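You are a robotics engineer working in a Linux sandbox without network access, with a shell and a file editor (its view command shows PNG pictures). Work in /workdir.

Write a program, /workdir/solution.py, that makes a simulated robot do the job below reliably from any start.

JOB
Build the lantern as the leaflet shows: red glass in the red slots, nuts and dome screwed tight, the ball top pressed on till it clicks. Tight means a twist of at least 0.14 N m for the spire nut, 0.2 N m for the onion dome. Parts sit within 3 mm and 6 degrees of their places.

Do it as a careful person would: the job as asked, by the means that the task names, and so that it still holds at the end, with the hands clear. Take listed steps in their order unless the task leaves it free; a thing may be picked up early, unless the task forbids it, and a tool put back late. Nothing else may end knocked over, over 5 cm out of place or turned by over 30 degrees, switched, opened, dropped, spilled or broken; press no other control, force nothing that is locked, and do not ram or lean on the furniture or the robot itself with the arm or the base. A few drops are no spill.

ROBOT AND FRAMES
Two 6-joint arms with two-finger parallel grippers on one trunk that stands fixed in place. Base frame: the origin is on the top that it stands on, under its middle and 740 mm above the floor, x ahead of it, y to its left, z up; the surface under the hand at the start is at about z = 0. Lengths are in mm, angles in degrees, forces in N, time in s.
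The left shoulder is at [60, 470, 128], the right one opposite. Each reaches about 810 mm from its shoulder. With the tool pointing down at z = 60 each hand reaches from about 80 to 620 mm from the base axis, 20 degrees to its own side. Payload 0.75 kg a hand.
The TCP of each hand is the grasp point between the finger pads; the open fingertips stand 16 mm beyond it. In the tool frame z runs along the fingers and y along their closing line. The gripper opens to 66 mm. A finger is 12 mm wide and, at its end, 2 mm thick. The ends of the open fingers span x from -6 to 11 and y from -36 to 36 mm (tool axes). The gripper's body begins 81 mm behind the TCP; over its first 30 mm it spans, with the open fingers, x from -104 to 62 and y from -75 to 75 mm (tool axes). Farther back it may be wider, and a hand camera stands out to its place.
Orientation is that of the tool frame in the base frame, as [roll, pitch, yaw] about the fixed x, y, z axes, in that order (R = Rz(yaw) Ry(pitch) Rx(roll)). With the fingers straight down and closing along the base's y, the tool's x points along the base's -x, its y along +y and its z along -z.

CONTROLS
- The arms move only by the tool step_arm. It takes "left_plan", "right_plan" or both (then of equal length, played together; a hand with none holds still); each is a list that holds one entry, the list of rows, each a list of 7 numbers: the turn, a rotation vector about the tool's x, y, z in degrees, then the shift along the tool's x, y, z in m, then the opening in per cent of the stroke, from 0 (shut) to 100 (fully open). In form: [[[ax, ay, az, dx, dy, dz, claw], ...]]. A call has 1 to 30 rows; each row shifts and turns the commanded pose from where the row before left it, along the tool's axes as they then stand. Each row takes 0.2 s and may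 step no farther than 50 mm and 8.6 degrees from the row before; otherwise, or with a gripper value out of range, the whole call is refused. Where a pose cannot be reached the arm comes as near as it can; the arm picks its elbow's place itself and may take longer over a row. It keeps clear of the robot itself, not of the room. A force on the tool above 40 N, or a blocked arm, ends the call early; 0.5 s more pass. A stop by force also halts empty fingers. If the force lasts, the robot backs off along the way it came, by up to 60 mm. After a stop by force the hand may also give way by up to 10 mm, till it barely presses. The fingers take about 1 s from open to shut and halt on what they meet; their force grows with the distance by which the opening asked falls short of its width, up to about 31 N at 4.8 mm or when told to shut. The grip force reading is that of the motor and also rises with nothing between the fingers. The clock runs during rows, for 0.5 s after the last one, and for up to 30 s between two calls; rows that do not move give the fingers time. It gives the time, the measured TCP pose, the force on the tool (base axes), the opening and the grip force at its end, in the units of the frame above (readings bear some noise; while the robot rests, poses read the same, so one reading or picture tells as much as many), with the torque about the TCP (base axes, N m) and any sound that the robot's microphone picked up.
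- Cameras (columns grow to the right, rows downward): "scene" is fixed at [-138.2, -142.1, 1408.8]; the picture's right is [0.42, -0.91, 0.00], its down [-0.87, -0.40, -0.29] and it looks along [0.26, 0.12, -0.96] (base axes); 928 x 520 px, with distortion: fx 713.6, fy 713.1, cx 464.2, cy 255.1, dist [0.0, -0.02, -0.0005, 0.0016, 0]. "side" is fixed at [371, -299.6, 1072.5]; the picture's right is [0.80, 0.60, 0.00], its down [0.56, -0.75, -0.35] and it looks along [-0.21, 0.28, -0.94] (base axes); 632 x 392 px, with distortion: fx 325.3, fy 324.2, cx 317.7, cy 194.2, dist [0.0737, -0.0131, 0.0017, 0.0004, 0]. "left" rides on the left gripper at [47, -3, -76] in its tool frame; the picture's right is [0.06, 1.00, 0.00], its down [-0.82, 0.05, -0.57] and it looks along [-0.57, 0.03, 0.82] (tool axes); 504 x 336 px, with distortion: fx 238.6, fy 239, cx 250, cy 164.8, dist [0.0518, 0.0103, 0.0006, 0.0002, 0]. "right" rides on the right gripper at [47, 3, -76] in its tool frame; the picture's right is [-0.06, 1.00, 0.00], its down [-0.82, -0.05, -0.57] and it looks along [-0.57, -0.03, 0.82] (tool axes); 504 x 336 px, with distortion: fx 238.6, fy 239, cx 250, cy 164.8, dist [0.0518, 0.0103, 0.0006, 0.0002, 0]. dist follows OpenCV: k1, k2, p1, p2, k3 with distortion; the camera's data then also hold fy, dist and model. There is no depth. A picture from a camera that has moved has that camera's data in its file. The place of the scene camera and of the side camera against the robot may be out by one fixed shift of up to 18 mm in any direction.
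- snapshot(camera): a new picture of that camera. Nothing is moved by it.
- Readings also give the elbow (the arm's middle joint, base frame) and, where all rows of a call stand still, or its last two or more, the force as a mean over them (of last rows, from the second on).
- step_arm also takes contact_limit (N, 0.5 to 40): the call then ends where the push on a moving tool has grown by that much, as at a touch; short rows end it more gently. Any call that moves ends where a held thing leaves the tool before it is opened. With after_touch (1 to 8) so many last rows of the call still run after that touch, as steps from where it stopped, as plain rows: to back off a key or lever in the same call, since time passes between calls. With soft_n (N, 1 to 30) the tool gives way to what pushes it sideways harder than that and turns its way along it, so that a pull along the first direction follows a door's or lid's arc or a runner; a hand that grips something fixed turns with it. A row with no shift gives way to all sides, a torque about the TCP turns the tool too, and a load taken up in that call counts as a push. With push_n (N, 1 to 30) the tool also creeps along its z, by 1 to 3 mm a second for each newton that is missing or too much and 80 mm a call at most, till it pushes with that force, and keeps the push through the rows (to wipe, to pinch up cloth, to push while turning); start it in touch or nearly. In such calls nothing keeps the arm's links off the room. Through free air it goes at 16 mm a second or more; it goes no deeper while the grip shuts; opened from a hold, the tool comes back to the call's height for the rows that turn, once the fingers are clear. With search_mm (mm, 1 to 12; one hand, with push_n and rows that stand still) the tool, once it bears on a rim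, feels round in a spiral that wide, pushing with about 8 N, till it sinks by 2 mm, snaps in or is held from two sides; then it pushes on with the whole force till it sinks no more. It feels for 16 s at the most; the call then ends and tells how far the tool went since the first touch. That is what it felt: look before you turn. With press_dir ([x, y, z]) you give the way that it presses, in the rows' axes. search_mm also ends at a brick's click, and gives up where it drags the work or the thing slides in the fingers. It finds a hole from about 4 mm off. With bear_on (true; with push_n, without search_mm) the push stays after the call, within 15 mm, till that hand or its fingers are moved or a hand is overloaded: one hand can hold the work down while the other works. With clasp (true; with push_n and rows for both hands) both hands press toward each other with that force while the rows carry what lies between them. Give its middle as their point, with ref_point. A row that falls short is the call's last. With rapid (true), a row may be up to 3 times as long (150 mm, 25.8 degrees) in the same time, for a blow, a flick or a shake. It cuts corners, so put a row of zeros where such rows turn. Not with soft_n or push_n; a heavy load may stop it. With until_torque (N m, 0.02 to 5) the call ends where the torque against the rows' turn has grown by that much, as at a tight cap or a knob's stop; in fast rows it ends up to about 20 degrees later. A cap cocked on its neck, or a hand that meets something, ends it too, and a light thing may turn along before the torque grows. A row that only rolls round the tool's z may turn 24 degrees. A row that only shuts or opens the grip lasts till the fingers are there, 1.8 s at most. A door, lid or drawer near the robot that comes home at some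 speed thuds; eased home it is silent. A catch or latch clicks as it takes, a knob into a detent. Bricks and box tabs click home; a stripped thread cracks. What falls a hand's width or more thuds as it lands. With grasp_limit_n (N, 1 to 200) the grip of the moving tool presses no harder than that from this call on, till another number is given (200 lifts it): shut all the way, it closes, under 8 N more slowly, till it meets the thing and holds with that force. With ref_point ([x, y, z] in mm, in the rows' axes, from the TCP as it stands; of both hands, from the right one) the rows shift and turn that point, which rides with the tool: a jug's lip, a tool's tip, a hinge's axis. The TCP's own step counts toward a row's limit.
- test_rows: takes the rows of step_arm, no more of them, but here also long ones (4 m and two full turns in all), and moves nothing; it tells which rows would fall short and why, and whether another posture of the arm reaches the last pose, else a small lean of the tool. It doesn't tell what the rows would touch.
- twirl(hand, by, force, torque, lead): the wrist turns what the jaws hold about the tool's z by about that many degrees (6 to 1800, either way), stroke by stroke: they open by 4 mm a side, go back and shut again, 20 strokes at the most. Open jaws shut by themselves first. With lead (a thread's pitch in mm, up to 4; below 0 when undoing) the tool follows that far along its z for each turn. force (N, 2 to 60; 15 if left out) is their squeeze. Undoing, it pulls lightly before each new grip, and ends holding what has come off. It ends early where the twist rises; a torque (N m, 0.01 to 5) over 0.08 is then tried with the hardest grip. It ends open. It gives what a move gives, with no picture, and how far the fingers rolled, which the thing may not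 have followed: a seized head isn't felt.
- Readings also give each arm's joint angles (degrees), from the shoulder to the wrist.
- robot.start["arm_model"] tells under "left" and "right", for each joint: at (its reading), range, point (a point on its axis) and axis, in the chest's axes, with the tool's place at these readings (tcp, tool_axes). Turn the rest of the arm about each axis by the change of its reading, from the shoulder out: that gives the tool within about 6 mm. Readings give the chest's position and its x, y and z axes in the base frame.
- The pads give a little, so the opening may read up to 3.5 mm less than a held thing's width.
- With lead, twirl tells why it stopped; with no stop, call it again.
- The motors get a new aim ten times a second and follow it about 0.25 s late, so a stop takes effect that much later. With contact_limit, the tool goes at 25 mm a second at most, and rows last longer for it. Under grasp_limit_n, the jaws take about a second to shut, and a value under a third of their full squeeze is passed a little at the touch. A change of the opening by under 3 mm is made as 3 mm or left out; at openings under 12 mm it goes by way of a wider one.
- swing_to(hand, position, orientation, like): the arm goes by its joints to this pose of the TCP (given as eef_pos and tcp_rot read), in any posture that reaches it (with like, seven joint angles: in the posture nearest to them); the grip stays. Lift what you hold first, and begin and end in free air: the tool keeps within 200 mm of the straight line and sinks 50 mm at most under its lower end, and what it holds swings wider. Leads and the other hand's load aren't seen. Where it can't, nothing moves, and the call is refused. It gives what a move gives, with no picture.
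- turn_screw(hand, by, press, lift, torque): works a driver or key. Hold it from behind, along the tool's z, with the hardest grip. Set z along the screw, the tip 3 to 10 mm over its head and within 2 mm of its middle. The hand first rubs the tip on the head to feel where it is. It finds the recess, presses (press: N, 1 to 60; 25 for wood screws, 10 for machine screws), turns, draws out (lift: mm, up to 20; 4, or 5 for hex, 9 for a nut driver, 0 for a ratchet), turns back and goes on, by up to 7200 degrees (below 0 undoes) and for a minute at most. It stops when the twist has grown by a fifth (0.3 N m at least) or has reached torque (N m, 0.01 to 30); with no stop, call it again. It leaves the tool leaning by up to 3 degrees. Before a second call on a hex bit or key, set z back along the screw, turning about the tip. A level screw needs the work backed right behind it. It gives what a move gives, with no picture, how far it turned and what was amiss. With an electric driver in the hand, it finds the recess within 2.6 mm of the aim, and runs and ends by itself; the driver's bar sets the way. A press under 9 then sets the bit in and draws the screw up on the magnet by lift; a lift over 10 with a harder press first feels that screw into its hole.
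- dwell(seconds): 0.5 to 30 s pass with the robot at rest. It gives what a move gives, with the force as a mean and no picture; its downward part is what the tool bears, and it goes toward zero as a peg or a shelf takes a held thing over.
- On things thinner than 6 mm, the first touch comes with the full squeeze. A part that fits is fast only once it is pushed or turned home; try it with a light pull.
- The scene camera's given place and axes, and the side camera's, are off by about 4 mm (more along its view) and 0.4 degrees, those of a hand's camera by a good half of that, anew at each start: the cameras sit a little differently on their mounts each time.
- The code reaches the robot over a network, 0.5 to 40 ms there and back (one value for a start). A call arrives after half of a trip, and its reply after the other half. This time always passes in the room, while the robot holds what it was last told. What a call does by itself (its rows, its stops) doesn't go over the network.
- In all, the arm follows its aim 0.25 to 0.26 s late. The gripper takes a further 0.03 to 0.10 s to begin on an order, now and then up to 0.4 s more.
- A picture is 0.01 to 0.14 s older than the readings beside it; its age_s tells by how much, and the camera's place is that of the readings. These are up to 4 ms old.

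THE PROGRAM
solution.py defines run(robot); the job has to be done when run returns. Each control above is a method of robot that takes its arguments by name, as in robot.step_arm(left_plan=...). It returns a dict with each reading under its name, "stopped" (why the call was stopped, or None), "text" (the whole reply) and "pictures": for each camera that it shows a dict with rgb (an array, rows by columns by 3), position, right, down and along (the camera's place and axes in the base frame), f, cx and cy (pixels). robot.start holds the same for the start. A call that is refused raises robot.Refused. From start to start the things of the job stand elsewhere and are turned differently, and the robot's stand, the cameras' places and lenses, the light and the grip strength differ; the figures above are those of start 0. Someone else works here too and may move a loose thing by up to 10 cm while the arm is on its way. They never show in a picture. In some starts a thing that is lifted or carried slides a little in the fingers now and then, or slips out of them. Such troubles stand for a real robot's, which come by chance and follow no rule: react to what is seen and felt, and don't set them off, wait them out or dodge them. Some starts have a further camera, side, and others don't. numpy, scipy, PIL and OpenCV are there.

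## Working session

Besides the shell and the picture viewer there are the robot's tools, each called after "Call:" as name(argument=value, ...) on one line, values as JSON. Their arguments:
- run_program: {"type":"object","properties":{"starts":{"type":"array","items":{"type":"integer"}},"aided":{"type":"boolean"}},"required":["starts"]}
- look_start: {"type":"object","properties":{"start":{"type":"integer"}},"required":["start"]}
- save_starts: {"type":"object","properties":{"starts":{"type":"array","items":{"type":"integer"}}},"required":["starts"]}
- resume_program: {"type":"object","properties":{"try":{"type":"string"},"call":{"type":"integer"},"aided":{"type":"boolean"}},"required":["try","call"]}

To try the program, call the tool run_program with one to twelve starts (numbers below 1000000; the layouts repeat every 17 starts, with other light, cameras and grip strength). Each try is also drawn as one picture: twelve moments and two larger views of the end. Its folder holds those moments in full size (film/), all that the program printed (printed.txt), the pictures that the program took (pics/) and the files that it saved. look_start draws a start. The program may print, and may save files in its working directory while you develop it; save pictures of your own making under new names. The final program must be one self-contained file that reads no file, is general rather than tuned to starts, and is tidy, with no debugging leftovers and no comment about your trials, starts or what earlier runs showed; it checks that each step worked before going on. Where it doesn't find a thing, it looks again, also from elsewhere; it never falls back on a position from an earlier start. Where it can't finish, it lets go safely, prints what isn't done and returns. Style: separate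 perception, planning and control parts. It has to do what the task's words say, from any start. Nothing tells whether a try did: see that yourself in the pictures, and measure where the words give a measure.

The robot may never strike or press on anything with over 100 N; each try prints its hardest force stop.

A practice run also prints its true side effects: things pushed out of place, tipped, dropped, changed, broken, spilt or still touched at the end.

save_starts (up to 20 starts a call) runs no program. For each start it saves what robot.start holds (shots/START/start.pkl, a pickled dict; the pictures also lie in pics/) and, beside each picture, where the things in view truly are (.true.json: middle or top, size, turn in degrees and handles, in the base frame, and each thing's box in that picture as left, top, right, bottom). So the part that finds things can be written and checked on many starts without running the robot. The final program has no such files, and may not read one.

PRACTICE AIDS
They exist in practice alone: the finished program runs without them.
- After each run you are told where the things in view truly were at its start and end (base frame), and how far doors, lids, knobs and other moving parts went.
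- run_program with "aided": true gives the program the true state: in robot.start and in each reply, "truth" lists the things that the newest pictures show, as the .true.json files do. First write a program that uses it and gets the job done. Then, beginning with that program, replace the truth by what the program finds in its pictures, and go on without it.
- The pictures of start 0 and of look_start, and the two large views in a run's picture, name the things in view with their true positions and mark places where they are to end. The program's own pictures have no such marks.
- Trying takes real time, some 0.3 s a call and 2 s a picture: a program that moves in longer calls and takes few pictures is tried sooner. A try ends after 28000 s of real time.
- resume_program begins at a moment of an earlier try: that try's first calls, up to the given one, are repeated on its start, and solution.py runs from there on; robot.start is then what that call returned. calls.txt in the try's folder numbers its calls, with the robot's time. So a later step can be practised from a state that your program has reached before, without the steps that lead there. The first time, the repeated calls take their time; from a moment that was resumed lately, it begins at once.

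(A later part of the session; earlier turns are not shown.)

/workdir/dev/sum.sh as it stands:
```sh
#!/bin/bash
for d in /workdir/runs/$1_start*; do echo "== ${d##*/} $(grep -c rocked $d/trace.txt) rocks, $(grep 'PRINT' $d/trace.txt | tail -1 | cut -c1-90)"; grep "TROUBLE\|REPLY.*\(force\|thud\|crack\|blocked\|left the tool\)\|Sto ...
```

Call:
run_program(starts=[92,93,94,95,96,97,98,99,100,101,102,103])

```text
start 92: the program ran to its end; ended at 1471 s after 1152 calls; force stops 0; side effects: none; picture: runs/042_start92/film.png
truly, at the start (base frame, mm): lantern base middle [264.0, -9.0, 63.0], turned -105.0 degrees; candle socket middle [396.0, -276.0, 14.0], turned 180.0 degrees; short candle middle [136.0, 42.0, 29.0], turned 75.0 degrees; lantern column middle [192.0, 459.0, 60.0], turned -86.0 degrees; pierced brass panel middle [396.0, 432.0, 59.0], turned -35.0 degrees; lantern column middle [195.0, 409.0, 60.0], turned -86.0 degrees; red glass panel middle [383.0, 283.0, 59.0], turned -35.0 degrees; lantern column middle [199.0, 359.0, 60.0], turned -86.0 degrees; pierced brass panel middle [392.0, 382.0, 59.0], turned -35.0 degrees; lantern column middle [202.0, 309.0, 60.0], turned -86.0 degrees; red glass panel middle [379.0, 233.0, 59.0], turned -35.0 degrees; lantern column middle [205.0, 259.0, 60.0], turned -86.0 degrees; pierced brass panel middle [387.0, 332.0, 59.0], turned -35.0 degrees; lantern column middle [208.0, 209.0, 60.0], turned -86.0 degrees; red glass panel middle [374.0, 183.0, 59.0], turned -35.0 degrees; lantern roof middle [150.0, -308.0, 14.0], turned -107.0 degrees
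truly, at the end (base frame, mm): lantern base middle [264.0, -10.0, 63.0], turned -105.0 degrees; candle socket middle [264.0, -10.0, 30.0], turned -153.0 degrees; short candle middle [264.0, -9.0, 57.0], turned 44.0 degrees; lantern column middle [220.0, 35.0, 64.0], turned -105.0 degrees; pierced brass panel middle [213.0, 5.0, 63.0], turned -105.0 degrees; lantern column middle [281.0, 50.0, 64.0], turned -120.0 degrees; red glass panel middle [250.0, 42.0, 63.0], turned 14.0 degrees; lantern column middle [204.0, -26.0, 64.0], turned -139.0 degrees; pierced brass panel middle [302.0, 28.0, 63.0], turned -45.0 degrees; red glass panel middle [226.0, -48.0, 63.0], turned -45.0 degrees; lantern column middle [248.0, -70.0, 64.0], turned -106.0 degrees; pierced brass panel middle [277.0, -62.0, 63.0], turned -165.0 degrees; lantern column middle [308.0, -55.0, 64.0], turned -91.0 degrees; red glass panel middle [313.0, -25.0, 63.0], turned -105.0 degrees; lantern roof middle [265.0, -9.0, 126.0], turned 15.0 degrees; spire nut middle [204.0, -26.0, 129.0], turned -159.0 degrees
troubles 0 | [1152 1471s] PRINT The lantern is built. | [1152 1471s] real 2048.78 cpu 187.09 MB 235

start 93: the program ran to its end; ended at 1324 s after 1047 calls; force stops 0; side effects: none; picture: runs/042_start93/film.png
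truly, at the start (base frame, mm): lantern base middle [264.0, -51.0, 63.0], turned -108.0 degrees; candle socket middle [449.0, -251.0, 14.0], turned -155.0 degrees; short candle middle [419.0, -118.0, 29.0], turned 29.0 degrees; lantern column middle [268.0, 368.0, 60.0], turned -97.0 degrees; pierced brass panel middle [370.0, 376.0, 59.0], turned -33.0 degrees; lantern column middle [262.0, 318.0, 60.0], turned -97.0 degrees; red glass panel middle [363.0, 226.0, 59.0], turned -33.0 degrees; lantern column middle [257.0, 268.0, 60.0], turned -97.0 degrees; pierced brass panel middle [368.0, 326.0, 59.0], turned -33.0 degrees; lantern column middle [251.0, 219.0, 60.0], turned -97.0 degrees; red glass panel middle [361.0, 176.0, 59.0], turned -33.0 degrees; lantern column middle [245.0, 169.0, 60.0], turned -97.0 degrees; pierced brass panel middle [365.0, 276.0, 59.0], turned -33.0 degrees; lantern column middle [240.0, 119.0, 60.0], turned -97.0 degrees; red glass panel middle [358.0, 126.0, 59.0], turned -33.0 degrees; lantern roof middle [307.0, -429.0, 14.0], turned -74.0 degrees
truly, at the end (base frame, mm): lantern base middle [261.0, -56.0, 63.0], turned -107.0 degrees; candle socket middle [262.0, -55.0, 30.0], turned -140.0 degrees; short candle middle [262.0, -55.0, 57.0], turned 31.0 degrees; lantern column middle [220.0, -10.0, 64.0], turned -151.0 degrees; pierced brass panel middle [210.0, -41.0, 63.0], turned -107.0 degrees; lantern column middle [280.0, 4.0, 64.0], turned -122.0 degrees; red glass panel middle [251.0, -5.0, 63.0], turned 13.0 degrees; lantern column middle [201.0, -70.0, 64.0], turned -122.0 degrees; pierced brass panel middle [303.0, -18.0, 63.0], turned -47.0 degrees; lantern column middle [322.0, -42.0, 64.0], turned -108.0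 degrees; red glass panel middle [222.0, -93.0, 63.0], turned -48.0 degrees; lantern column middle [243.0, -115.0, 64.0], turned -107.0 degrees; pierced brass panel middle [272.0, -108.0, 63.0], turned -167.0 degrees; lantern column middle [304.0, -101.0, 64.0], turned -110.0 degrees; red glass panel middle [310.0, -71.0, 63.0], turned -107.0 degrees; lantern roof middle [261.0, -56.0, 126.0], turned 13.0 degrees
troubles 0 | [1047 1324s] PRINT The lantern is built. | [1047 1324s] real 1841.02 cpu 125.15 MB 239

start 94: the program ran to its end; ended at 1471 s after 1079 calls; force stops 0; side effects: none; picture: runs/042_start94/film.png
truly, at the start (base frame, mm): lantern base middle [209.0, 38.0, 63.0], turned -91.0 degrees; candle socket middle [59.0, -217.0, 14.0], turned -49.0 degrees; short candle middle [387.0, -124.0, 29.0], turned 2.0 degrees; lantern column middle [206.0, 444.0, 60.0], turned -90.0 degrees; pierced brass panel middle [297.0, 446.0, 59.0], turned -24.0 degrees; lantern column middle [206.0, 394.0, 60.0], turned -90.0 degrees; red glass panel middle [311.0, 297.0, 59.0], turned -24.0 degrees; lantern column middle [206.0, 344.0, 60.0], turned -90.0 degrees; pierced brass panel middle [301.0, 396.0, 59.0], turned -24.0 degrees; lantern column middle [205.0, 294.0, 60.0], turned -90.0 degrees; red glass panel middle [316.0, 247.0, 59.0], turned -24.0 degrees; lantern column middle [205.0, 244.0, 60.0], turned -90.0 degrees; pierced brass panel middle [306.0, 346.0, 59.0], turned -24.0 degrees; lantern column middle [205.0, 194.0, 60.0], turned -90.0 degrees; red glass panel middle [321.0, 197.0, 59.0], turned -24.0 degrees; lantern roof middle [269.0, -303.0, 14.0], turned 162.0 degrees
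truly, at the end (base frame, mm): lantern base middle [208.0, 36.0, 63.0], turned -93.0 degrees; candle socket middle [208.0, 36.0, 30.0], turned -157.0 degrees; short candle middle [207.0, 37.0, 57.0], turned 46.0 degrees; lantern column middle [210.0, 98.0, 64.0], turned 177.0 degrees; pierced brass panel middle [237.0, 82.0, 63.0], turned -33.0 degrees; lantern column middle [156.0, 69.0, 64.0], turned -136.0 degrees; red glass panel middle [183.0, 84.0, 63.0], turned -153.0 degrees; lantern column middle [263.0, 64.0, 64.0], turned -108.0 degrees; pierced brass panel middle [154.0, 38.0, 63.0], turned -92.0 degrees; lantern column middle [153.0, 7.0, 64.0], turned -123.0 degrees; red glass panel middle [262.0, 32.0, 63.0], turned -93.0 degrees; lantern column middle [260.0, 2.0, 64.0], turned -92.0 degrees; pierced brass panel middle [232.0, -12.0, 63.0], turned -152.0 degrees; lantern column middle [205.0, -26.0, 64.0], turned -107.0 degrees; red glass panel middle [179.0, -9.0, 63.0], turned -33.0 degrees; lantern roof middle [207.0, 36.0, 126.0], turned -93.0 degrees
troubles 0 | [1079 1471s] PRINT The lantern is built. | [1079 1471s] real 2035.40 cpu 218.69 MB 235

start 95: the program ran to its end; ended at 1481 s after 1133 calls; force stops 0; side effects: none; picture: runs/042_start95/film.png
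truly, at the start (base frame, mm): lantern base middle [267.0, -23.0, 63.0], turned -92.0 degrees; candle socket middle [102.0, -137.0, 14.0], turned 112.0 degrees; short candle middle [474.0, -49.0, 29.0], turned 92.0 degrees; lantern column middle [255.0, 381.0, 60.0], turned -93.0 degrees; pierced brass panel middle [400.0, 298.0, 59.0], turned -29.0 degrees; lantern column middle [253.0, 331.0, 60.0], turned -93.0 degrees; red glass panel middle [403.0, 148.0, 59.0], turned -29.0 degrees; lantern column middle [250.0, 281.0, 60.0], turned -93.0 degrees; pierced brass panel middle [401.0, 248.0, 59.0], turned -29.0 degrees; lantern column middle [248.0, 231.0, 60.0], turned -93.0 degrees; red glass panel middle [404.0, 98.0, 59.0], turned -29.0 degrees; lantern column middle [246.0, 181.0, 60.0], turned -93.0 degrees; pierced brass panel middle [402.0, 198.0, 59.0], turned -29.0 degrees; lantern column middle [244.0, 131.0, 60.0], turned -93.0 degrees; red glass panel middle [405.0, 48.0, 59.0], turned -29.0 degrees; lantern roof middle [267.0, -448.0, 14.0], turned 1.0 degrees
truly, at the end (base frame, mm): lantern base middle [266.0, -25.0, 63.0], turned -93.0 degrees; candle socket middle [266.0, -24.0, 30.0], turned 111.0 degrees; short candle middle [266.0, -24.0, 57.0], turned 105.0 degrees; lantern column middle [269.0, 37.0, 64.0], turned -138.0 degrees; pierced brass panel middle [295.0, 17.0, 63.0], turned -33.0 degrees; lantern column middle [214.0, 9.0, 64.0], turned -139.0 degrees; red glass panel middle [241.0, 23.0, 63.0], turned 27.0 degrees; lantern column middle [322.0, 3.0, 64.0], turned -109.0 degrees; pierced brass panel middle [212.0, -23.0, 63.0], turned -93.0 degrees; lantern column middle [210.0, -53.0, 64.0], turned -123.0 degrees; red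 glass panel middle [320.0, -29.0, 63.0], turned -93.0 degrees; lantern column middle [318.0, -59.0, 64.0], turned -94.0 degrees; pierced brass panel middle [289.0, -74.0, 63.0], turned -153.0 degrees; lantern column middle [262.0, -87.0, 64.0], turned -111.0 degrees; red glass panel middle [237.0, -71.0, 63.0], turned -33.0 degrees; lantern roof middle [266.0, -25.0, 126.0], turned 27.0 degrees
troubles 0 | [1133 1480s] PRINT The lantern is built. | [1133 1480s] real 2070.46 cpu 200.48 MB 240

start 96: the program ran to its end; ended at 1527 s after 1240 calls; force stops 0; side effects: none; picture: runs/042_start96/film.png
truly, at the start (base frame, mm): lantern base middle [276.0, -49.0, 63.0], turned -82.0 degrees; candle socket middle [132.0, -223.0, 14.0], turned -175.0 degrees; short candle middle [436.0, -57.0, 29.0], turned 57.0 degrees; lantern column middle [181.0, 404.0, 60.0], turned -84.0 degrees; pierced brass panel middle [324.0, 408.0, 59.0], turned -31.0 degrees; lantern column middle [186.0, 354.0, 60.0], turned -84.0 degrees; red glass panel middle [322.0, 258.0, 59.0], turned -31.0 degrees; lantern column middle [191.0, 304.0, 60.0], turned -84.0 degrees; pierced brass panel middle [323.0, 358.0, 59.0], turned -31.0 degrees; lantern column middle [196.0, 254.0, 60.0], turned -84.0 degrees; red glass panel middle [322.0, 208.0, 59.0], turned -31.0 degrees; lantern column middle [201.0, 205.0, 60.0], turned -84.0 degrees; pierced brass panel middle [323.0, 308.0, 59.0], turned -31.0 degrees; lantern column middle [206.0, 155.0, 60.0], turned -84.0 degrees; red glass panel middle [321.0, 158.0, 59.0], turned -31.0 degrees; lantern roof middle [264.0, -408.0, 14.0], turned 56.0 degrees
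truly, at the end (base frame, mm): lantern base middle [271.0, -52.0, 63.0], turned -81.0 degrees; candle socket middle [272.0, -52.0, 30.0], turned -167.0 degrees; lantern column middle [261.0, 10.0, 64.0], turned 145.0 degrees; pierced brass panel middle [289.0, -1.0, 63.0], turned -21.0 degrees; lantern column middle [213.0, -30.0, 64.0], turned -111.0 degrees; red glass panel middle [238.0, -10.0, 63.0], turned -141.0 degrees; lantern column middle [319.0, -13.0, 64.0], turned -96.0 degrees; pierced brass panel middle [216.0, -61.0, 63.0], turned -81.0 degrees; lantern column middle [223.0, -92.0, 64.0], turned -66.0 degrees; red glass panel middle [324.0, -43.0, 63.0], turned -81.0 degrees; lantern column middle [330.0, -74.0, 64.0], turned -90.0 degrees; pierced brass panel middle [306.0, -93.0, 63.0], turned -140.0 degrees; lantern column middle [282.0, -113.0, 64.0], turned -110.0 degrees; red glass panel middle [254.0, -102.0, 63.0], turned 159.0 degrees; lantern roof middle [271.0, -52.0, 126.0], turned 160.0 degrees; spire nut middle [329.0, -74.0, 129.0], turned 43.0 degrees
troubles 0 | [1240 1527s] PRINT The lantern is built. | [1240 1527s] real 2099.75 cpu 165.20 MB 244

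start 97: the program ran to its end; ended at 1611 s after 1216 calls; force stops 0; side effects: none; picture: runs/042_start97/film.png
truly, at the start (base frame, mm): lantern base middle [291.0, -51.0, 63.0], turned -90.0 degrees; candle socket middle [125.0, -321.0, 14.0], turned 51.0 degrees; short candle middle [517.0, -370.0, 29.0], turned 144.0 degrees; lantern column middle [145.0, 327.0, 60.0], turned -69.0 degrees; pierced brass panel middle [358.0, 390.0, 59.0], turned -18.0 degrees; lantern column middle [163.0, 281.0, 60.0], turned -69.0 degrees; red glass panel middle [389.0, 243.0, 59.0], turned -18.0 degrees; lantern column middle [181.0, 234.0, 60.0], turned -69.0 degrees; pierced brass panel middle [368.0, 341.0, 59.0], turned -18.0 degrees; lantern column middle [199.0, 187.0, 60.0], turned -69.0 degrees; red glass panel middle [399.0, 194.0, 59.0], turned -18.0 degrees; lantern column middle [217.0, 141.0, 60.0], turned -69.0 degrees; pierced brass panel middle [378.0, 292.0, 59.0], turned -18.0 degrees; lantern column middle [235.0, 94.0, 60.0], turned -69.0 degrees; red glass panel middle [409.0, 145.0, 59.0], turned -18.0 degrees; lantern roof middle [333.0, -287.0, 14.0], turned -87.0 degrees
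truly, at the end (base frame, mm): lantern base middle [289.0, -53.0, 63.0], turned -92.0 degrees; candle socket middle [288.0, -53.0, 30.0], turned 65.0 degrees; short candle middle [289.0, -53.0, 57.0], turned -171.0 degrees; lantern column middle [291.0, 8.0, 64.0], turned -60.0 degrees; pierced brass panel middle [318.0, -9.0, 63.0], turned -32.0 degrees; lantern column middle [236.0, -21.0, 64.0], turned -101.0 degrees; red glass panel middle [263.0, -6.0, 63.0], turned 28.0 degrees; lantern column middle [344.0, -25.0, 64.0], turned -62.0 degrees; pierced brass panel middle [237.0, -52.0, 63.0], turned -92.0 degrees; lantern column middle [233.0, -83.0, 64.0], turned -76.0 degrees; red glass panel middle [342.0, -57.0, 63.0], turned -92.0 degrees; lantern column middle [341.0, -87.0, 64.0], turned -91.0 degrees; pierced brass panel middle [313.0, -101.0, 63.0], turned -152.0 degrees; lantern column middle [286.0, -115.0, 64.0], turned -76.0 degrees; red glass panel middle [260.0, -99.0, 63.0], turned -32.0 degrees; lantern roof middle [289.0, -53.0, 126.0], turned -92.0 degrees
troubles 4 | [1216 1611s] PRINT The lantern is built. | [1216 1611s] real 2142.22 cpu 208.56 MB 250

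start 98: the program ran to its end; ended at 1357 s after 1087 calls; force stops 0; side effects: none; picture: runs/042_start98/film.png
truly, at the start (base frame, mm): lantern base middle [229.0, -54.0, 63.0], turned -102.0 degrees; candle socket middle [558.0, -321.0, 14.0], turned 9.0 degrees; short candle middle [410.0, -6.0, 29.0], turned 93.0 degrees; lantern column middle [133.0, 337.0, 60.0], turned -98.0 degrees; pierced brass panel middle [343.0, 357.0, 59.0], turned -52.0 degrees; lantern column middle [126.0, 288.0, 60.0], turned -98.0 degrees; red glass panel middle [288.0, 218.0, 59.0], turned -52.0 degrees; lantern column middle [119.0, 238.0, 60.0], turned -98.0 degrees; pierced brass panel middle [325.0, 311.0, 59.0], turned -52.0 degrees; lantern column middle [112.0, 189.0, 60.0], turned -98.0 degrees; red glass panel middle [269.0, 172.0, 59.0], turned -52.0 degrees; lantern column middle [105.0, 139.0, 60.0], turned -98.0 degrees; pierced brass panel middle [306.0, 265.0, 59.0], turned -52.0 degrees; lantern column middle [98.0, 90.0, 60.0], turned -98.0 degrees; red glass panel middle [250.0, 125.0, 59.0], turned -52.0 degrees; lantern roof middle [247.0, -329.0, 14.0], turned -96.0 degrees
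truly, at the end (base frame, mm): lantern base middle [224.0, -56.0, 63.0], turned -99.0 degrees; candle socket middle [224.0, -56.0, 30.0], turned 121.0 degrees; short candle middle [224.0, -55.0, 57.0], turned 87.0 degrees; lantern column middle [233.0, 5.0, 64.0], turned -25.0 degrees; pierced brass panel middle [257.0, -14.0, 63.0], turned -39.0 degrees; lantern column middle [175.0, -17.0, 64.0], turned -103.0 degrees; red glass panel middle [203.0, -4.0, 63.0], turned -159.0 degrees; lantern column middle [281.0, -34.0, 64.0], turned -85.0 degrees; pierced brass panel middle [170.0, -49.0, 63.0], turned -99.0 degrees; lantern column middle [166.0, -79.0, 64.0], turned -86.0 degrees; red glass panel middle [276.0, -66.0, 63.0], turned -99.0 degrees; lantern column middle [272.0, -96.0, 64.0], turned -131.0 degrees; pierced brass panel middle [243.0, -109.0, 63.0], turned -159.0 degrees; lantern column middle [214.0, -118.0, 64.0], turned -161.0 degrees; red glass panel middle [191.0, -99.0, 63.0], turned -39.0 degrees; lantern roof middle [223.0, -55.0, 126.0], turned 21.0 degrees
troubles 0 | [1087 1357s] PRINT The lantern is built. | [1087 1357s] real 1947.63 cpu 168.70 MB 236

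start 99: the program ran to its end; ended at 1559 s after 1261 calls; force stops 0; side effects: none; picture: runs/042_start99/film.png
truly, at the start (base frame, mm): lantern base middle [269.0, -35.0, 63.0], turned -89.0 degrees; candle socket middle [524.0, -349.0, 14.0], turned 131.0 degrees; short candle middle [465.0, -115.0, 29.0], turned -127.0 degrees; lantern column middle [245.0, 392.0, 60.0], turned -97.0 degrees; pierced brass panel middle [438.0, 332.0, 59.0], turned -26.0 degrees; lantern column middle [240.0, 342.0, 60.0], turned -97.0 degrees; red glass panel middle [449.0, 183.0, 59.0], turned -26.0 degrees; lantern column middle [234.0, 292.0, 60.0], turned -97.0 degrees; pierced brass panel middle [442.0, 282.0, 59.0], turned -26.0 degrees; lantern column middle [228.0, 243.0, 60.0], turned -97.0 degrees; red glass panel middle [452.0, 133.0, 59.0], turned -26.0 degrees; lantern column middle [222.0, 193.0, 60.0], turned -97.0 degrees; pierced brass panel middle [445.0, 232.0, 59.0], turned -26.0 degrees; lantern column middle [216.0, 143.0, 60.0], turned -97.0 degrees; red glass panel middle [456.0, 83.0, 59.0], turned -26.0 degrees; lantern roof middle [270.0, -329.0, 14.0], turned 109.0 degrees
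truly, at the end (base frame, mm): lantern base middle [268.0, -40.0, 63.0], turned -90.0 degrees; candle socket middle [268.0, -39.0, 30.0], turned -169.0 degrees; short candle middle [268.0, -39.0, 57.0], turned -111.0 degrees; lantern column middle [268.0, 23.0, 64.0], turned -135.0 degrees; pierced brass panel middle [294.0, 7.0, 63.0], turned -30.0 degrees; lantern column middle [214.0, -8.0, 64.0], turned -137.0 degrees; red glass panel middle [241.0, 7.0, 63.0], turned -150.0 degrees; lantern column middle [322.0, -8.0, 64.0], turned -105.0 degrees; lantern column middle [214.0, -71.0, 64.0], turned -108.0 degrees; red glass panel middle [321.0, -39.0, 63.0], turned -90.0 degrees; lantern column middle [321.0, -71.0, 64.0], turned -90.0 degrees; pierced brass panel middle [295.0, -86.0, 63.0], turned -150.0 degrees; lantern column middle [268.0, -102.0, 64.0], turned -104.0 degrees; red glass panel middle [242.0, -87.0, 63.0], turned -30.0 degrees; lantern roof middle [268.0, -40.0, 126.0], turned 150.0 degrees; spire nut middle [321.0, -70.0, 129.0], turned 37.0 degrees
troubles 1 | [1261 1559s] PRINT The lantern is built. | [1261 1559s] real 2124.49 cpu 169.88 MB 237

start 100: the program ran to its end; ended at 1375 s after 1096 calls; force stops 0; side effects: none; picture: runs/042_start100/film.png
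truly, at the start (base frame, mm): lantern base middle [257.0, -23.0, 63.0], turned -83.0 degrees; candle socket middle [428.0, -263.0, 14.0], turned -56.0 degrees; short candle middle [445.0, -93.0, 29.0], turned 45.0 degrees; lantern column middle [228.0, 368.0, 60.0], turned -72.0 degrees; pierced brass panel middle [447.0, 373.0, 59.0], turned -31.0 degrees; lantern column middle [244.0, 320.0, 60.0], turned -72.0 degrees; red glass panel middle [445.0, 223.0, 59.0], turned -31.0 degrees; lantern column middle [260.0, 273.0, 60.0], turned -72.0 degrees; pierced brass panel middle [446.0, 323.0, 59.0], turned -31.0 degrees; lantern column middle [275.0, 225.0, 60.0], turned -72.0 degrees; red glass panel middle [444.0, 173.0, 59.0], turned -31.0 degrees; lantern column middle [291.0, 178.0, 60.0], turned -72.0 degrees; pierced brass panel middle [445.0, 273.0, 59.0], turned -31.0 degrees; lantern column middle [307.0, 130.0, 60.0], turned -72.0 degrees; red glass panel middle [443.0, 123.0, 59.0], turned -31.0 degrees; lantern roof middle [165.0, -303.0, 14.0], turned -85.0 degrees
truly, at the end (base frame, mm): lantern base middle [256.0, -23.0, 63.0], turned -84.0 degrees; candle socket middle [257.0, -23.0, 30.0], turned -19.0 degrees; short candle middle [257.0, -22.0, 57.0], turned 66.0 degrees; lantern column middle [250.0, 39.0, 64.0], turned -111.0 degrees; pierced brass panel middle [278.0, 26.0, 63.0], turned -24.0 degrees; lantern column middle [200.0, 3.0, 64.0], turned -94.0 degrees; lantern column middle [306.0, 14.0, 64.0], turned -99.0 degrees; pierced brass panel middle [203.0, -29.0, 63.0], turned -84.0 degrees; lantern column middle [207.0, -60.0, 64.0], turned -99.0 degrees; red glass panel middle [312.0, -16.0, 63.0], turned -84.0 degrees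; lantern column middle [313.0, -48.0, 64.0], turned -84.0 degrees; pierced brass panel middle [291.0, -67.0, 63.0], turned -144.0 degrees; lantern column middle [263.0, -85.0, 64.0], turned -86.0 degrees; red glass panel middle [236.0, -73.0, 63.0], turned -24.0 degrees; lantern roof middle [256.0, -23.0, 126.0], turned -83.0 degrees; spire nut middle [206.0, -59.0, 129.0], turned -79.0 degrees
troubles 4 | [1096 1375s] PRINT The lantern is built. | [1096 1375s] real 1975.19 cpu 145.36 MB 253

start 101: the program ran to its end; ended at 1485 s after 1170 calls; force stops 0; side effects: none; picture: runs/042_start101/film.png
truly, at the start (base frame, mm): lantern base middle [315.0, -3.0, 63.0], turned -90.0 degrees; candle socket middle [460.0, 20.0, 14.0], turned -40.0 degrees; short candle middle [253.0, -223.0, 29.0], turned -79.0 degrees; lantern column middle [310.0, 445.0, 60.0], turned -103.0 degrees; pierced brass panel middle [450.0, 415.0, 59.0], turned -39.0 degrees; lantern column middle [298.0, 396.0, 60.0], turned -103.0 degrees; red glass panel middle [428.0, 267.0, 59.0], turned -39.0 degrees; lantern column middle [287.0, 347.0, 60.0], turned -103.0 degrees; pierced brass panel middle [443.0, 366.0, 59.0], turned -39.0 degrees; lantern column middle [276.0, 298.0, 60.0], turned -103.0 degrees; red glass panel middle [420.0, 217.0, 59.0], turned -39.0 degrees; lantern column middle [265.0, 250.0, 60.0], turned -103.0 degrees; pierced brass panel middle [435.0, 316.0, 59.0], turned -39.0 degrees; lantern column middle [254.0, 201.0, 60.0], turned -103.0 degrees; red glass panel middle [413.0, 168.0, 59.0], turned -39.0 degrees; lantern roof middle [376.0, -374.0, 14.0], turned 36.0 degrees
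truly, at the end (base frame, mm): lantern base middle [315.0, -4.0, 63.0], turned -90.0 degrees; candle socket middle [316.0, -3.0, 30.0], turned 34.0 degrees; short candle middle [316.0, -3.0, 57.0], turned -76.0 degrees; lantern column middle [316.0, 59.0, 64.0], turned -150.0 degrees; pierced brass panel middle [343.0, 43.0, 63.0], turned -30.0 degrees; lantern column middle [262.0, 28.0, 64.0], turned -150.0 degrees; red glass panel middle [289.0, 43.0, 63.0], turned -150.0 degrees; lantern column middle [369.0, 28.0, 64.0], turned -135.0 degrees; pierced brass panel middle [262.0, -3.0, 63.0], turned -90.0 degrees; lantern column middle [262.0, -35.0, 64.0], turned -150.0 degrees; red glass panel middle [369.0, -5.0, 63.0], turned -89.0 degrees; lantern column middle [370.0, -35.0, 64.0], turned -109.0 degrees; pierced brass panel middle [341.0, -48.0, 63.0], turned -150.0 degrees; lantern column middle [316.0, -66.0, 64.0], turned -107.0 degrees; red glass panel middle [289.0, -53.0, 63.0], turned -30.0 degrees; lantern roof middle [316.0, -3.0, 126.0], turned 30.0 degrees
troubles 1 | [1170 1485s] PRINT The lantern is built. | [1170 1485s] real 2089.57 cpu 185.14 MB 239

start 102: the program ran to its end; ended at 1510 s after 1118 calls; force stops 0; side effects: none; picture: runs/042_start102/film.png
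truly, at the start (base frame, mm): lantern base middle [316.0, 15.0, 63.0], turned 88.0 degrees; candle socket middle [166.0, 47.0, 14.0], turned 5.0 degrees; short candle middle [419.0, -112.0, 29.0], turned 112.0 degrees; lantern column middle [184.0, 370.0, 60.0], turned -110.0 degrees; pierced brass panel middle [288.0, 449.0, 59.0], turned -29.0 degrees; lantern column middle [167.0, 323.0, 60.0], turned -110.0 degrees; red glass panel middle [292.0, 299.0, 59.0], turned -29.0 degrees; lantern column middle [150.0, 276.0, 60.0], turned -110.0 degrees; pierced brass panel middle [290.0, 399.0, 59.0], turned -29.0 degrees; lantern column middle [133.0, 229.0, 60.0], turned -110.0 degrees; red glass panel middle [293.0, 249.0, 59.0], turned -29.0 degrees; lantern column middle [116.0, 182.0, 60.0], turned -110.0 degrees; pierced brass panel middle [291.0, 349.0, 59.0], turned -29.0 degrees; lantern column middle [99.0, 135.0, 60.0], turned -110.0 degrees; red glass panel middle [294.0, 199.0, 59.0], turned -29.0 degrees; lantern roof middle [272.0, -191.0, 14.0], turned -112.0 degrees
truly, at the end (base frame, mm): lantern base middle [314.0, 20.0, 63.0], turned 90.0 degrees; candle socket middle [314.0, 20.0, 30.0], turned 37.0 degrees; short candle middle [314.0, 21.0, 57.0], turned 128.0 degrees; lantern column middle [261.0, 52.0, 64.0], turned -136.0 degrees; pierced brass panel middle [289.0, 64.0, 63.0], turned -150.0 degrees; lantern column middle [314.0, 82.0, 64.0], turned -124.0 degrees; red glass panel middle [260.0, 19.0, 63.0], turned -90.0 degrees; lantern column middle [260.0, -11.0, 64.0], turned -104.0 degrees; pierced brass panel middle [288.0, -27.0, 63.0], turned -30.0 degrees; lantern column middle [369.0, 51.0, 64.0], turned -75.0 degrees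; red glass panel middle [341.0, 66.0, 63.0], turned -30.0 degrees; lantern column middle [314.0, -42.0, 64.0], turned -136.0 degrees; pierced brass panel middle [368.0, 20.0, 63.0], turned -90.0 degrees; lantern column middle [368.0, -12.0, 64.0], turned -150.0 degrees; red glass panel middle [341.0, -27.0, 63.0], turned -150.0 degrees; lantern roof middle [314.0, 20.0, 126.0], turned -30.0 degrees
troubles 1 | [1118 1510s] PRINT The lantern is built. | [1118 1510s] real 2090.95 cpu 211.58 MB 236

start 103: the program ran to its end; ended at 1603 s after 1272 calls; force stops 0; side effects: none; picture: runs/042_start103/film.png
truly, at the start (base frame, mm): lantern base middle [295.0, -98.0, 63.0], turned -104.0 degrees; candle socket middle [430.0, -172.0, 14.0], turned -165.0 degrees; short candle middle [460.0, -266.0, 29.0], turned 60.0 degrees; lantern column middle [307.0, 307.0, 60.0], turned -107.0 degrees; pierced brass panel middle [414.0, 297.0, 59.0], turned -29.0 degrees; lantern column middle [293.0, 259.0, 60.0], turned -107.0 degrees; red glass panel middle [417.0, 147.0, 59.0], turned -29.0 degrees; lantern column middle [279.0, 211.0, 60.0], turned -107.0 degrees; pierced brass panel middle [415.0, 247.0, 59.0], turned -29.0 degrees; lantern column middle [264.0, 163.0, 60.0], turned -107.0 degrees; red glass panel middle [418.0, 97.0, 59.0], turned -29.0 degrees; lantern column middle [250.0, 115.0, 60.0], turned -107.0 degrees; pierced brass panel middle [416.0, 197.0, 59.0], turned -29.0 degrees; lantern column middle [236.0, 67.0, 60.0], turned -107.0 degrees; red glass panel middle [419.0, 47.0, 59.0], turned -29.0 degrees; lantern roof middle [257.0, -337.0, 14.0], turned -74.0 degrees
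truly, at the end (base frame, mm): lantern base middle [286.0, -100.0, 63.0], turned -99.0 degrees; candle socket middle [287.0, -99.0, 30.0], turned -177.0 degrees; short candle middle [287.0, -99.0, 57.0], turned 81.0 degrees; lantern column middle [238.0, -60.0, 64.0], turned -144.0 degrees; pierced brass panel middle [233.0, -91.0, 63.0], turned -99.0 degrees; lantern column middle [297.0, -39.0, 64.0], turned -129.0 degrees; red glass panel middle [267.0, -50.0, 63.0], turned 21.0 degrees; lantern column middle [228.0, -122.0, 64.0], turned -145.0 degrees; pierced brass panel middle [321.0, -59.0, 63.0], turned -39.0 degrees; lantern column middle [345.0, -78.0, 64.0], turned -111.0 degrees; red glass panel middle [253.0, -142.0, 63.0], turned -39.0 degrees; lantern column middle [276.0, -161.0, 64.0], turned -111.0 degrees; pierced brass panel middle [306.0, -150.0, 63.0], turned -159.0 degrees; lantern column middle [335.0, -139.0, 64.0], turned -129.0 degrees; red glass panel middle [339.0, -107.0, 63.0], turned 82.0 degrees; lantern roof middle [286.0, -100.0, 126.0], turned -99.0 degrees
troubles 3 | [1272 1603s] PRINT The lantern is built. | [1272 1603s] real 2232.94 cpu 183.51 MB 238
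```

```bash
cd /workdir; dev/sum.sh 042; ls runs/042_start92 | grep -v "^f0\|^f1" | head -30
```

```text
== 042_start100 0 rocks, [1096 1375s] PRINT The lantern is built.
[444 585s] TROUBLE the panel is not where it was put [231.9   15.99  63.08] ['check_placed'] 
[523 675s] TROUBLE the panel is not in the left hand [454.21 322.03  92.1 ] ['take', 'check_width'] 
[574 732s] TROUBLE the right arm has no clear way [453.81 369.85  59.2 ] ['use', 'park', '_travel2', 'travel'] 
[575 735s] TROUBLE the right arm has no clear way [453.81 369.85  59.2 ] ['look_round', 'close_views', 'use', 'park', '_travel2', 'travel'] 
== 042_start101 2 rocks, [1170 1485s] PRINT The lantern is built.
[697 916s] TROUBLE the roof is not where it was [ 378.67 -372.86   14.52] ['take', 'observe_loose'] 
== 042_start102 0 rocks, [1118 1510s] PRINT The lantern is built.
[510 712s] REPLY step_arm stopped in row 3 (left hand): the held thing left the tool
[511 713s] TROUBLE the panel is not in the left hand [289.27 400.3   92.49] ['take', 'check_width'] 
== 042_start103 2 rocks, [1272 1603s] PRINT The lantern is built.
[660 845s] TROUBLE the nut is not where it was put [ 140.  -170.     9.5] ['check_placed'] 
[696 921s] TROUBLE the nut is not where it was [ 400.88 -261.32    9.03] ['take', 'observe_loose'] 
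[746 995s] TROUBLE the nut is not where it was put [ 515.  -380.     9.5] ['check_placed'] 
== 042_start92 2 rocks, [1152 1471s] PRINT The lantern is built.
== 042_start93 2 rocks, [1047 1324s] PRINT The lantern is built.
== 042_start94 4 rocks, [1079 1471s] PRINT The lantern is built.
== 042_start95 1 rocks, [1133 1480s] PRINT The lantern is built.
== 042_start96 2 rocks, [1240 1527s] PRINT The lantern is built.
== 042_start97 3 rocks, [1216 1611s] PRINT The lantern is built.
[173 314s] TROUBLE the nut is not where it was put [ 140.  -125.     9.5] ['check_placed'] 
[214 380s] TROUBLE the nut is not where it was [ 135.77 -124.08    9.44] ['take', 'observe_loose'] 
[729 1006s] TROUBLE the nut is not where it was put [ 425.  -410.     9.5] ['check_placed'] 
[759 1055s] TROUBLE the nut is not where it was put [ 485.  -395.     9.5] ['check_placed'] 
== 042_start98 0 rocks, [1087 1357s] PRINT The lantern is built.
== 042_start99 7 rocks, [1261 1559s] PRINT The lantern is built.
[1138 1431s] TROUBLE the dome is not on the lantern [264.79 -38.35 163.93] ['fasten', 'screw', 'regrip', 'measure'] 
calls.txt
film
film.png
log.pkl
pics
printed.txt
solution.py
state_done1.pkl
state_done10.pkl
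state_done11.pkl
state_done12.pkl
state_done13.pkl
state_done14.pkl
state_done15.pkl
state_done16.pkl
state_done17.pkl
state_done18.pkl
state_done19.pkl
state_done2.pkl
state_done20.pkl
state_done3.pkl
state_done4.pkl
state_done5.pkl
state_done6.pkl
state_done7.pkl
state_done8.pkl
state_done9.pkl
state_end.pkl
state_found.pkl
trace.txt
```

```bash
cd /workdir; cat src/b_parts.py
```

```text
# ======================================================================================
# The kit and the gripper
# ======================================================================================

PLATE_TOP, SLOT_TOP, COLUMN_TOP, ROOF_TOP = 16.0, 26.0, 112.0, 116.0
LONG_ROD, SHORT_ROD = 125.6, 91.4
DRUM_TOP, DOME_SEAT, NECK_TOP = 20.4, 23.0, 29.4
SHOULDER, SPIKE_TOP = 47.8, 55.6
ROD_CIRCLE = 62.25
SLOT_CIRCLE = ROD_CIRCLE * np.cos(30 * RAD)
RACK_TOP, RACK_PITCH, PEG = 12.0, 50.0, 20.0
FULL_OPENING, FINGERTIP, PAD_MIDDLE = 66.0, 16.0, 3.0
OVER_SHORT_PARTS, OVER_LONG_PARTS = 62.0, 115.0


class Grip:
    """A way to take a part.

    height: where the pads cross its axis. width: its width there. beyond: how far the fingertips go past that point.
    yaws: the turns about its axis at which it can be taken. play: how much wider the fingers open for it.
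    centred: whether it has to lie on the tool's axis, to be screwed, rather than in the middle of the pads.
    aside: how far beside its axis a flat part is taken.
    """

    def __init__(self, height, width, beyond, yaws=range(0, 360, 15), play=22.0, centred=False, aside=0.0):
        self.height, self.width, self.beyond, self.yaws, self.centred, self.aside = height, width, beyond, yaws, centred, aside
        self.opening, self.release = min(width + play, FULL_OPENING), min(width + 12, FULL_OPENING)

    def pose(self, yaw=0.0, tilt=0.0):
        """The tool in the frame of the part; it tilts about the fingers' closing line."""
        middle = 0 if self.centred and tilt == 0 else PAD_MIDDLE
        return (planar(0, 0, yaw, self.height) @ pose((self.aside, 0, 0)) @ turn(1, 180 - tilt)
                @ pose((-middle, 0, self.beyond - FINGERTIP)))


class Kind:
    """A kind of thing.

    period: the turn about its axis after which it looks the same; 0 for a round thing.
    lying: the ways in which it can lie, as pairs of its middle's height and its axis's angle from upright.
    spare_grips: grips at its top for where the usual one has no room.
    low_grips: for a long part, the grips that leave its top free for the other hand.
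    """

    def __init__(self, name, solids, period=0, grip=None, lying=(), spare_grips=(), low_grips=()):
        self.name, self.shape, self.period, self.grip, self.lying = name, Shape(solids), period, grip, lying
        self.spare_grips, self.low_grips, self.is_long = spare_grips, low_grips, bool(low_grips)


def end_for_end(kind):
    return pose(2 * kind.shape.centre) @ turn(0, 180)


def rod_place(k, z=0.0):
    """The place of a rod on the base; the even ones are long."""
    return turn(2, 60 * k) @ pose((ROD_CIRCLE, 0, z))


def slot_place(k):
    return turn(2, 60 * k + 30) @ planar(SLOT_CIRCLE, 0, 90, PLATE_TOP)


def rack_place(k, yaw=0.0):
    return planar(RACK_PITCH * (k - 2.5), 0, yaw, RACK_TOP)


def slot_walls(T, gap):
    return [box((-20, 20), (side * gap, side * 4), (0, SLOT_TOP - PLATE_TOP), 0.6).moved(T) for side in (-1, 1)]


def base_solids():
    solids = [hexagon(85.6, (0, 8.5)), hexagon(80, (8.5, PLATE_TOP)),
              Lathe([(0, 16), (4.3, 16), (4.3, 21), (0, 21)], weight=0.2)]
    for k in range(6):
        top = SHORT_ROD if k % 2 else LONG_ROD
        solids.append(Lathe([(0, 16), (2.65, 16), (2.65, top - 0.7), (2, top), (0, top)]).moved(rod_place(k)))
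        solids += slot_walls(slot_place(k), 2.4)
    return solids


def column_solid():
    half = [(3.1, 10), (3.1, 1.5), (4.4, 0), (8, 0), (8, 7.5), (6.2, 11.5), (6.2, 37.5), (8, 45)]
    return Lathe(half + [(r, COLUMN_TOP - PLATE_TOP - z) for r, z in half[::-1]])


def roof_solids():
    holes = [Lathe([(3.51, 3.99), (3.51, 4), (3.5, 4), (3.5, 0)]).moved(rod_place(k)) for k in (0, 2, 4)]
    return [hexagon(80.2, (0, 4)), Lathe([(0, 4), (27.8, 4), (27.8, DRUM_TOP), (0, DRUM_TOP)]),
            Lathe([(25.3, DRUM_TOP), (25.3, NECK_TOP), (0, NECK_TOP)], weight=0),
            Lathe([(23.11, NECK_TOP - 0.01), (23.11, NECK_TOP), (23.1, NECK_TOP), (23.1, 0)])] + holes


BASE = Kind("base", base_solids(), 120)
LEAFLET = Kind("leaflet", [Block([(x, y, z) for x, z in ((-85, 0), (85, 0), (70, 270)) for y in (-210, 210)]),
                           box((-85, 110), (-212, 212), (0, 4))], 360)
COLUMN_RACK = Kind("column rack", [box((-150, 150), (-24.8, 24.8), (0, RACK_TOP))]
                   + [Lathe([(0, 0), (2.4, 0), (2.4, PEG), (0, PEG)], weight=0).moved(rack_place(k)) for k in range(6)], 180)
PANEL_RACK = Kind("panel rack", [box((-150, 150), (-35, 35), (0, RACK_TOP))]
                  + [wall for k in range(6) for wall in slot_walls(rack_place(k, 60), 2.9)], 180)
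SOCKET = Kind("socket", [Lathe([(0, 0), (18, 0), (18, 2.8), (15.4, 7.6), (15.4, 27.5), (12.4, 27.5), (12.4, 12)])],
              grip=Grip(23, 30.6, 6), lying=[(16.8, 96)])
CANDLE = Kind("candle", [Lathe([(0, 0), (10.9, 0), (10.9, 46), (4.3, 50), (0, 50)])], grip=Grip(38, 22, 7),
              lying=[(10.9, 90)])
COLUMN = Kind("column", [column_solid()], grip=Grip(91, 16, 7), lying=[(8, 90)], spare_grips=[Grip(91, 16, 7, play=10)],
              low_grips=[Grip(height, 12.6, 6, play=play) for play in (20, 10) for height in (30, 19)])
PANEL = Kind("panel", [Block([(side * x, y, z) for side in (-1, 1) for y in (-1.2, 1.2)
                              for x, z in ((20.3, 0), (22.3, 2), (22.3, 92), (20.3, 94))])], 180, Grip(83, 2.4, 9, (0, 180)),
             lying=[(1.2, 90)], spare_grips=[Grip(83, 2.4, 9, (0, 180), 14, aside=aside) for aside in (0, -11, 11, -17, 17)],
             low_grips=[Grip(40, 2.4, -8, (0, 180))] + [Grip(height, 44.6, 5, (90, 270), play)
                                                        for play in (18, 8) for height in (44, 28, 12)])
ROOF = Kind("roof", roof_solids(), 120, Grip(13, 56.4, 7))
NUT = Kind("nut", [Lathe([(0, 0), (9.5, 0), (9.5, 12), (4.3, 15.6), (5.8, 17.6), (6.55, 20.4), (5.7, 23.3), (0.5, 27),
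                          (0, 27)])], grip=Grip(8, 19, 5, centred=True), lying=[(9.5, 90), (8.7, 108)])
DOME = Kind("dome", [Lathe([(0, 0), (29.3, 0), (29.3, 8.6), (29.9, 14), (28.7, 20.1), (25.1, 27), (17.3, 34), (10.1, 40.8),
                            (7, SHOULDER), (2.1, SHOULDER), (2.1, SPIKE_TOP), (0, SPIKE_TOP)])],
            grip=Grip(12, 59, 8, centred=True), lying=[(19.1, 129)])
BALL = Kind("ball", [Lathe([(0, 0), (6.8, 0)] + [(10 * np.cos(a * RAD), 12 + 10 * np.sin(a * RAD))
                                                 for a in range(-45, 91, 15)])], grip=Grip(12, 20, 7), lying=[(9.7, 73)])


BLADE = np.array([(x, y, FINGERTIP) for x in (-2, 8) for y in (0, 2)] + [(x, y, -50) for x in (-23, 20) for y in (3, 36)])


def finger_solids(side):
    """One finger with the gripper shut, in the tool frame."""
    return [Block(BLADE * (1, side, 1)), box((-23, 32), (2 * side, 30 * side), (-81, -52), 0)]


FINGERS = {side: Shape(finger_solids(side)) for side in (-1, 1)}
HAND_BODY = Shape([box((-25, 35), (-75, 75), (-111, -81)), box((30, 63), (-22, 22), (-111, -70)),
                   box((-109, -25), (-23, 23), (-130, -94)), box((-40, 45), (-38, 38), (-220, -104))])
POLE = Shape([Lathe([(0, 0), (56, 0), (56, 50), (45, 70), (45, 600), (0, 600)])])
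ARM_FOOT = Shape([Lathe([(0, 0), (108, 0), (108, 22), (70, 24), (70, 170), (0, 170)])])
```

```bash
cd /workdir; cat dev/seg.sh; dev/seg.sh 042_start100 425 445 "" 170 | head -40; echo ...; dev/seg.sh 042_start100 515 590 "" 170 | head -90
```

```text
#!/bin/bash
# seg.sh RUN FROM TO [exclude]
awk -F'[][ ]' -v a=$2 -v b=$3 '$2>=a && $2<=b' /workdir/runs/$1/trace.txt | grep -v "${4:-\] fit\|review\|CHECKP}" | cut -c1-${5:-170}
[425 571s] settle 4 [ 0.68  0.08  0.99 -0.09 -0.17 -0.03] [-0.33  0.05 -0.39  0.    0.03  0.03]
[426 571s] held 1.40 [ 0.07  0.02  0.29  0.05 -0.05 -0.18]
[427 572s] settle 2 [ 0.61  0.18  1.01 -0.04 -0.25 -0.16] [-0.33  0.05 -0.39  0.    0.03  0.03]
[428 574s] settle 22.00 [-1.84 -0.2  -0.14 -0.28  0.07 -0.29] [-0.33  0.05 -0.39  0.    0.03  0.03]
[429 574s] held 1.40 [ 0.15  0.05  0.72  0.06 -0.02 -0.17]
[430 574s] settle 18.50 [-0.99 -1.04  0.31 -0.37  0.06 -0.24] [-0.33  0.05 -0.39  0.    0.03  0.03]
[431 575s] settle 15.50 [-0.79 -1.17  0.91 -0.4  -0.07  0.07] [ 0.36  0.78 -0.55  0.11  0.02  0.17]
[432 576s] settle 13.00 [-1.11 -0.72 -0.82 -0.09  0.01 -0.02] [ 0.91  1.6  -1.    0.23  0.04  0.13]
[433 577s] settle 12.60 [-1.29 -0.5  -1.23 -0.01  0.06 -0.12] [ 1.69  2.1  -0.59  0.26  0.03  0.14]
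[434 577s] settle 12.20 [-1.55 -0.09 -1.24  0.07  0.11 -0.41] [2.59 2.45 0.02 0.26 0.01 0.21]
[435 578s] settle 11.80 [-1.21 -0.69 -1.32 -0.07  0.15 -0.02] [ 3.68  2.52  0.64  0.24 -0.02  0.46]
[436 579s] settle 11.40 [-1.11 -0.49 -1.22 -0.07  0.15 -0.02] [ 4.53  3.    1.3   0.26 -0.06  0.47]
[437 580s] sink 4.00 reached 8.09 [-1.03 -0.75  4.09 -0.29  0.12  0.  ] [-2.2, -6.6, 6.0]
[438 580s] sink 0.00 reached 4.28 [-1.01 -0.87  4.28 -0.28  0.11  0.02] [-1.5, -6.4, 7.6]
[439 581s] sink -2.00 reached 3.18 [-1.01 -0.87  5.18 -0.28  0.11  0.02] [-1.7, -5.8, 7.0]
[440 581s] across [1.34 0.07 3.14]
[444 585s] PRINT Trouble: the panel is not where it was put.
[444 585s] TROUBLE the panel is not where it was put [231.9   15.99  63.08] ['check_placed'] 
...
[517 670s] settle 18 [ 0.92 -0.91  1.43 -0.27 -0.24 -0.12] [0. 0. 0. 0. 0. 0.]
[518 671s] settle 8 [ 0.2   0.11  0.3  -0.25 -0.24 -0.08] [-0.64  0.64 -0.71  0.08  0.07  0.07]
[520 672s] settle 4 [-0.35  0.06  0.16 -0.27 -0.25 -0.14] [-0.64  0.64 -0.71  0.08  0.07  0.07]
[521 673s] settle 0.50 [-0.08  0.46 -0.06 -0.13  0.14  0.17] [-0.4   0.6  -0.79  0.16  0.15  0.16]
[522 674s] gripped panel 1.40 31.30 [-0.4, -0.2, 8.0]
[523 675s] lifted 3.10 [453.42 320.43  45.13]
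[523 675s] PRINT Trouble: the panel is not in the left hand.
[523 675s] TROUBLE the panel is not in the left hand [454.21 322.03  92.1 ] ['take', 'check_width'] 
[533 686s] move panel left 2.60 tilt 0.00 grip 83 2.40 9 direct True [208.65 -30.33  16.11]
[536 690s] settle 18 [ 0.46 -0.41  1.17  0.07 -0.07 -0.45] [0. 0. 0. 0. 0. 0.]
[537 691s] settle 8 [-0.18  0.08  1.15 -0.06 -0.1  -0.31] [-0.32  0.29 -0.58 -0.02  0.02  0.27]
[539 692s] settle 4 [ 0.03  0.89  0.71  0.09 -0.28 -0.  ] [-0.32  0.29 -0.58 -0.02  0.02  0.27]
[540 693s] settle 0.50 [-0.56  0.58  0.3   0.09 -0.28  0.11] [-0.35 -0.33 -0.94 -0.05  0.11  0.27]
[541 694s] gripped panel 1.40 31.90 [-4.5, 2.3, 2.0]
[542 695s] lifted 1.40 [451.61 320.51  46.32]
[543 695s] rack after lift 0.59 0.67 361
[545 701s] settle 8 [-0.88 -0.45  0.44 -0.17  0.19  0.02] [0. 0. 0. 0. 0. 0.]
[546 702s] settle 4 [-0.12 -0.11  0.53 -0.06  0.1   0.03] [ 0.61  0.31 -0.22  0.05 -0.06 -0.01]
[547 702s] held 1.40 [ 1.92 -0.08 -0.26 -0.09 -0.87 -0.25]
[548 703s] settle 2 [-0.52  0.93 -3.79  0.48  0.27 -0.2 ] [ 0.61  0.31 -0.22  0.05 -0.06 -0.01]
[549 704s] settle 22.00 [-4.07 -0.97 -1.79 -0.14  0.3  -0.3 ] [ 0.61  0.31 -0.22  0.05 -0.06 -0.01]
[550 704s] held 1.40 [ 2.48  0.14  0.03  0.   -1.11 -0.36]
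[551 705s] settle 18.50 [-0.15 -0.63  1.37 -0.11  0.3   0.02] [ 0.61  0.31 -0.22  0.05 -0.06 -0.01]
[552 706s] settle 15.50 [ 1.44 -0.09  0.53 -0.07 -0.2  -0.07] [ 0.72  0.76 -0.9   0.08 -0.15 -0.02]
[553 706s] settle 13.00 [ 1.42 -0.25  2.94 -0.36 -0.32  0.05] [-0.29  0.82 -1.17  0.11 -0.09  0.02]
[554 707s] settle 12.60 [ 1.23 -0.51  2.95 -0.46 -0.32  0.05] [-1.28  1.   -2.64  0.21  0.01 -0.01]
[555 708s] settle 12.20 [ 0.96 -0.78  2.46 -0.76 -0.34  0.17] [-2.14  1.35 -4.11  0.35  0.1  -0.04]
[556 709s] settle 11.80 [ 0.55 -0.88  2.56 -0.76 -0.34  0.17] [-2.81  1.9  -5.35  0.58  0.21 -0.14]
[557 709s] settle 11.40 [ 0.46 -0.89  2.46 -0.76 -0.34  0.07] [-3.19  2.52 -6.63  0.81  0.31 -0.24]
[558 710s] sink 4.00 reached 15.28 [-0.11 -0.91 11.28 -0.96 -0.36 -0.02] [1.3, -1.5, 20.8]
[560 722s] watcher [-139.98 -127.17   98.83] [-0.12  0.99  0.  ]
[561 722s] settle 22.00 [-1.55 -0.69  1.86 -0.29  0.09 -0.09] [0. 0. 0. 0. 0. 0.]
[563 722s] held 1.40 [ 3.82 -0.02 -2.24 -0.07 -2.17 -0.37]
[564 724s] settle 18.50 [-1.33  0.53 -3.05  0.49  0.29 -0.05] [0. 0. 0. 0. 0. 0.]
[565 724s] settle 15.50 [-0.89  0.15 -0.44  0.19  0.27  0.06] [ 0.93 -0.37  1.52 -0.15 -0.09  0.03]
[566 725s] settle 13.00 [-0.04  0.27 -0.03  0.09  0.26 -0.03] [ 1.55 -0.48  1.74 -0.2  -0.17 -0.01]
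[567 726s] sink 4.00 reached 6.98 [-0.15 -0.99  2.98 -0.3   0.03 -0.09] [2.2, -11.0, 5.0]
[568 727s] sink 0.00 reached 2.27 [-0.23 -1.21  2.27 -0.29  0.03 -0.07] [-2.4, 1.2, 4.0]
[569 728s] sink -2.00 reached 1.07 [-0.13 -1.42  3.07 -0.29  0.03 -0.06] [-0.3, -3.2, 8.3]
[570 728s] across [ 1.33 -0.35  1.07]
[574 732s] placed panel [-0.17 -0.43 -0.54 -0.14  0.1   0.14]
[574 732s] DONE 13 panel [209.05 -30.18  62.58] 
[574 732s] move panel left 3.05 tilt 0.00 grip 83 2.40 9 direct True [284.06  25.29  16.41]
[574 732s] tight exit 25.00 -2.94 4
[574 732s] tight exit 15.00 -2.94 4
[574 732s] tight exit 6.00 -2.94 4
[574 732s] tight exit 1.00 -2.94 4
[574 732s] PRINT Trouble: the right arm has no clear way.
[574 732s] TROUBLE the right arm has no clear way [453.81 369.85  59.2 ] ['use', 'park', '_travel2', 'travel'] 
[575 735s] PRINT Trouble: the right arm has no clear way.
[575 735s] TROUBLE the right arm has no clear way [453.81 369.85  59.2 ] ['look_round', 'close_views', 'use', 'park', '_travel2', 'travel'] 
[583 755s] move panel left 2.75 tilt 0.00 grip 83 2.40 9 direct True [284.09  25.1   16.47]
[586 760s] settle 18 [ 0.54  1.03  1.36 -0.02 -0.15 -0.05] [0. 0. 0. 0. 0. 0.]
[587 761s] settle 8 [-0.11 -0.17  0.24 -0.01 -0.15 -0.  ] [-0.38 -0.72 -0.68  0.01  0.05  0.03]
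[589 762s] settle 4 [ 0.36 -0.3   0.69  0.   -0.17 -0.09] [-0.38 -0.72 -0.68  0.01  0.05  0.03]
[590 762s] settle 0.50 [-0.11 -0.19  0.68  0.03 -0.31 -0.08] [-0.63 -0.51 -1.02  0.01  0.1   0.08]
```

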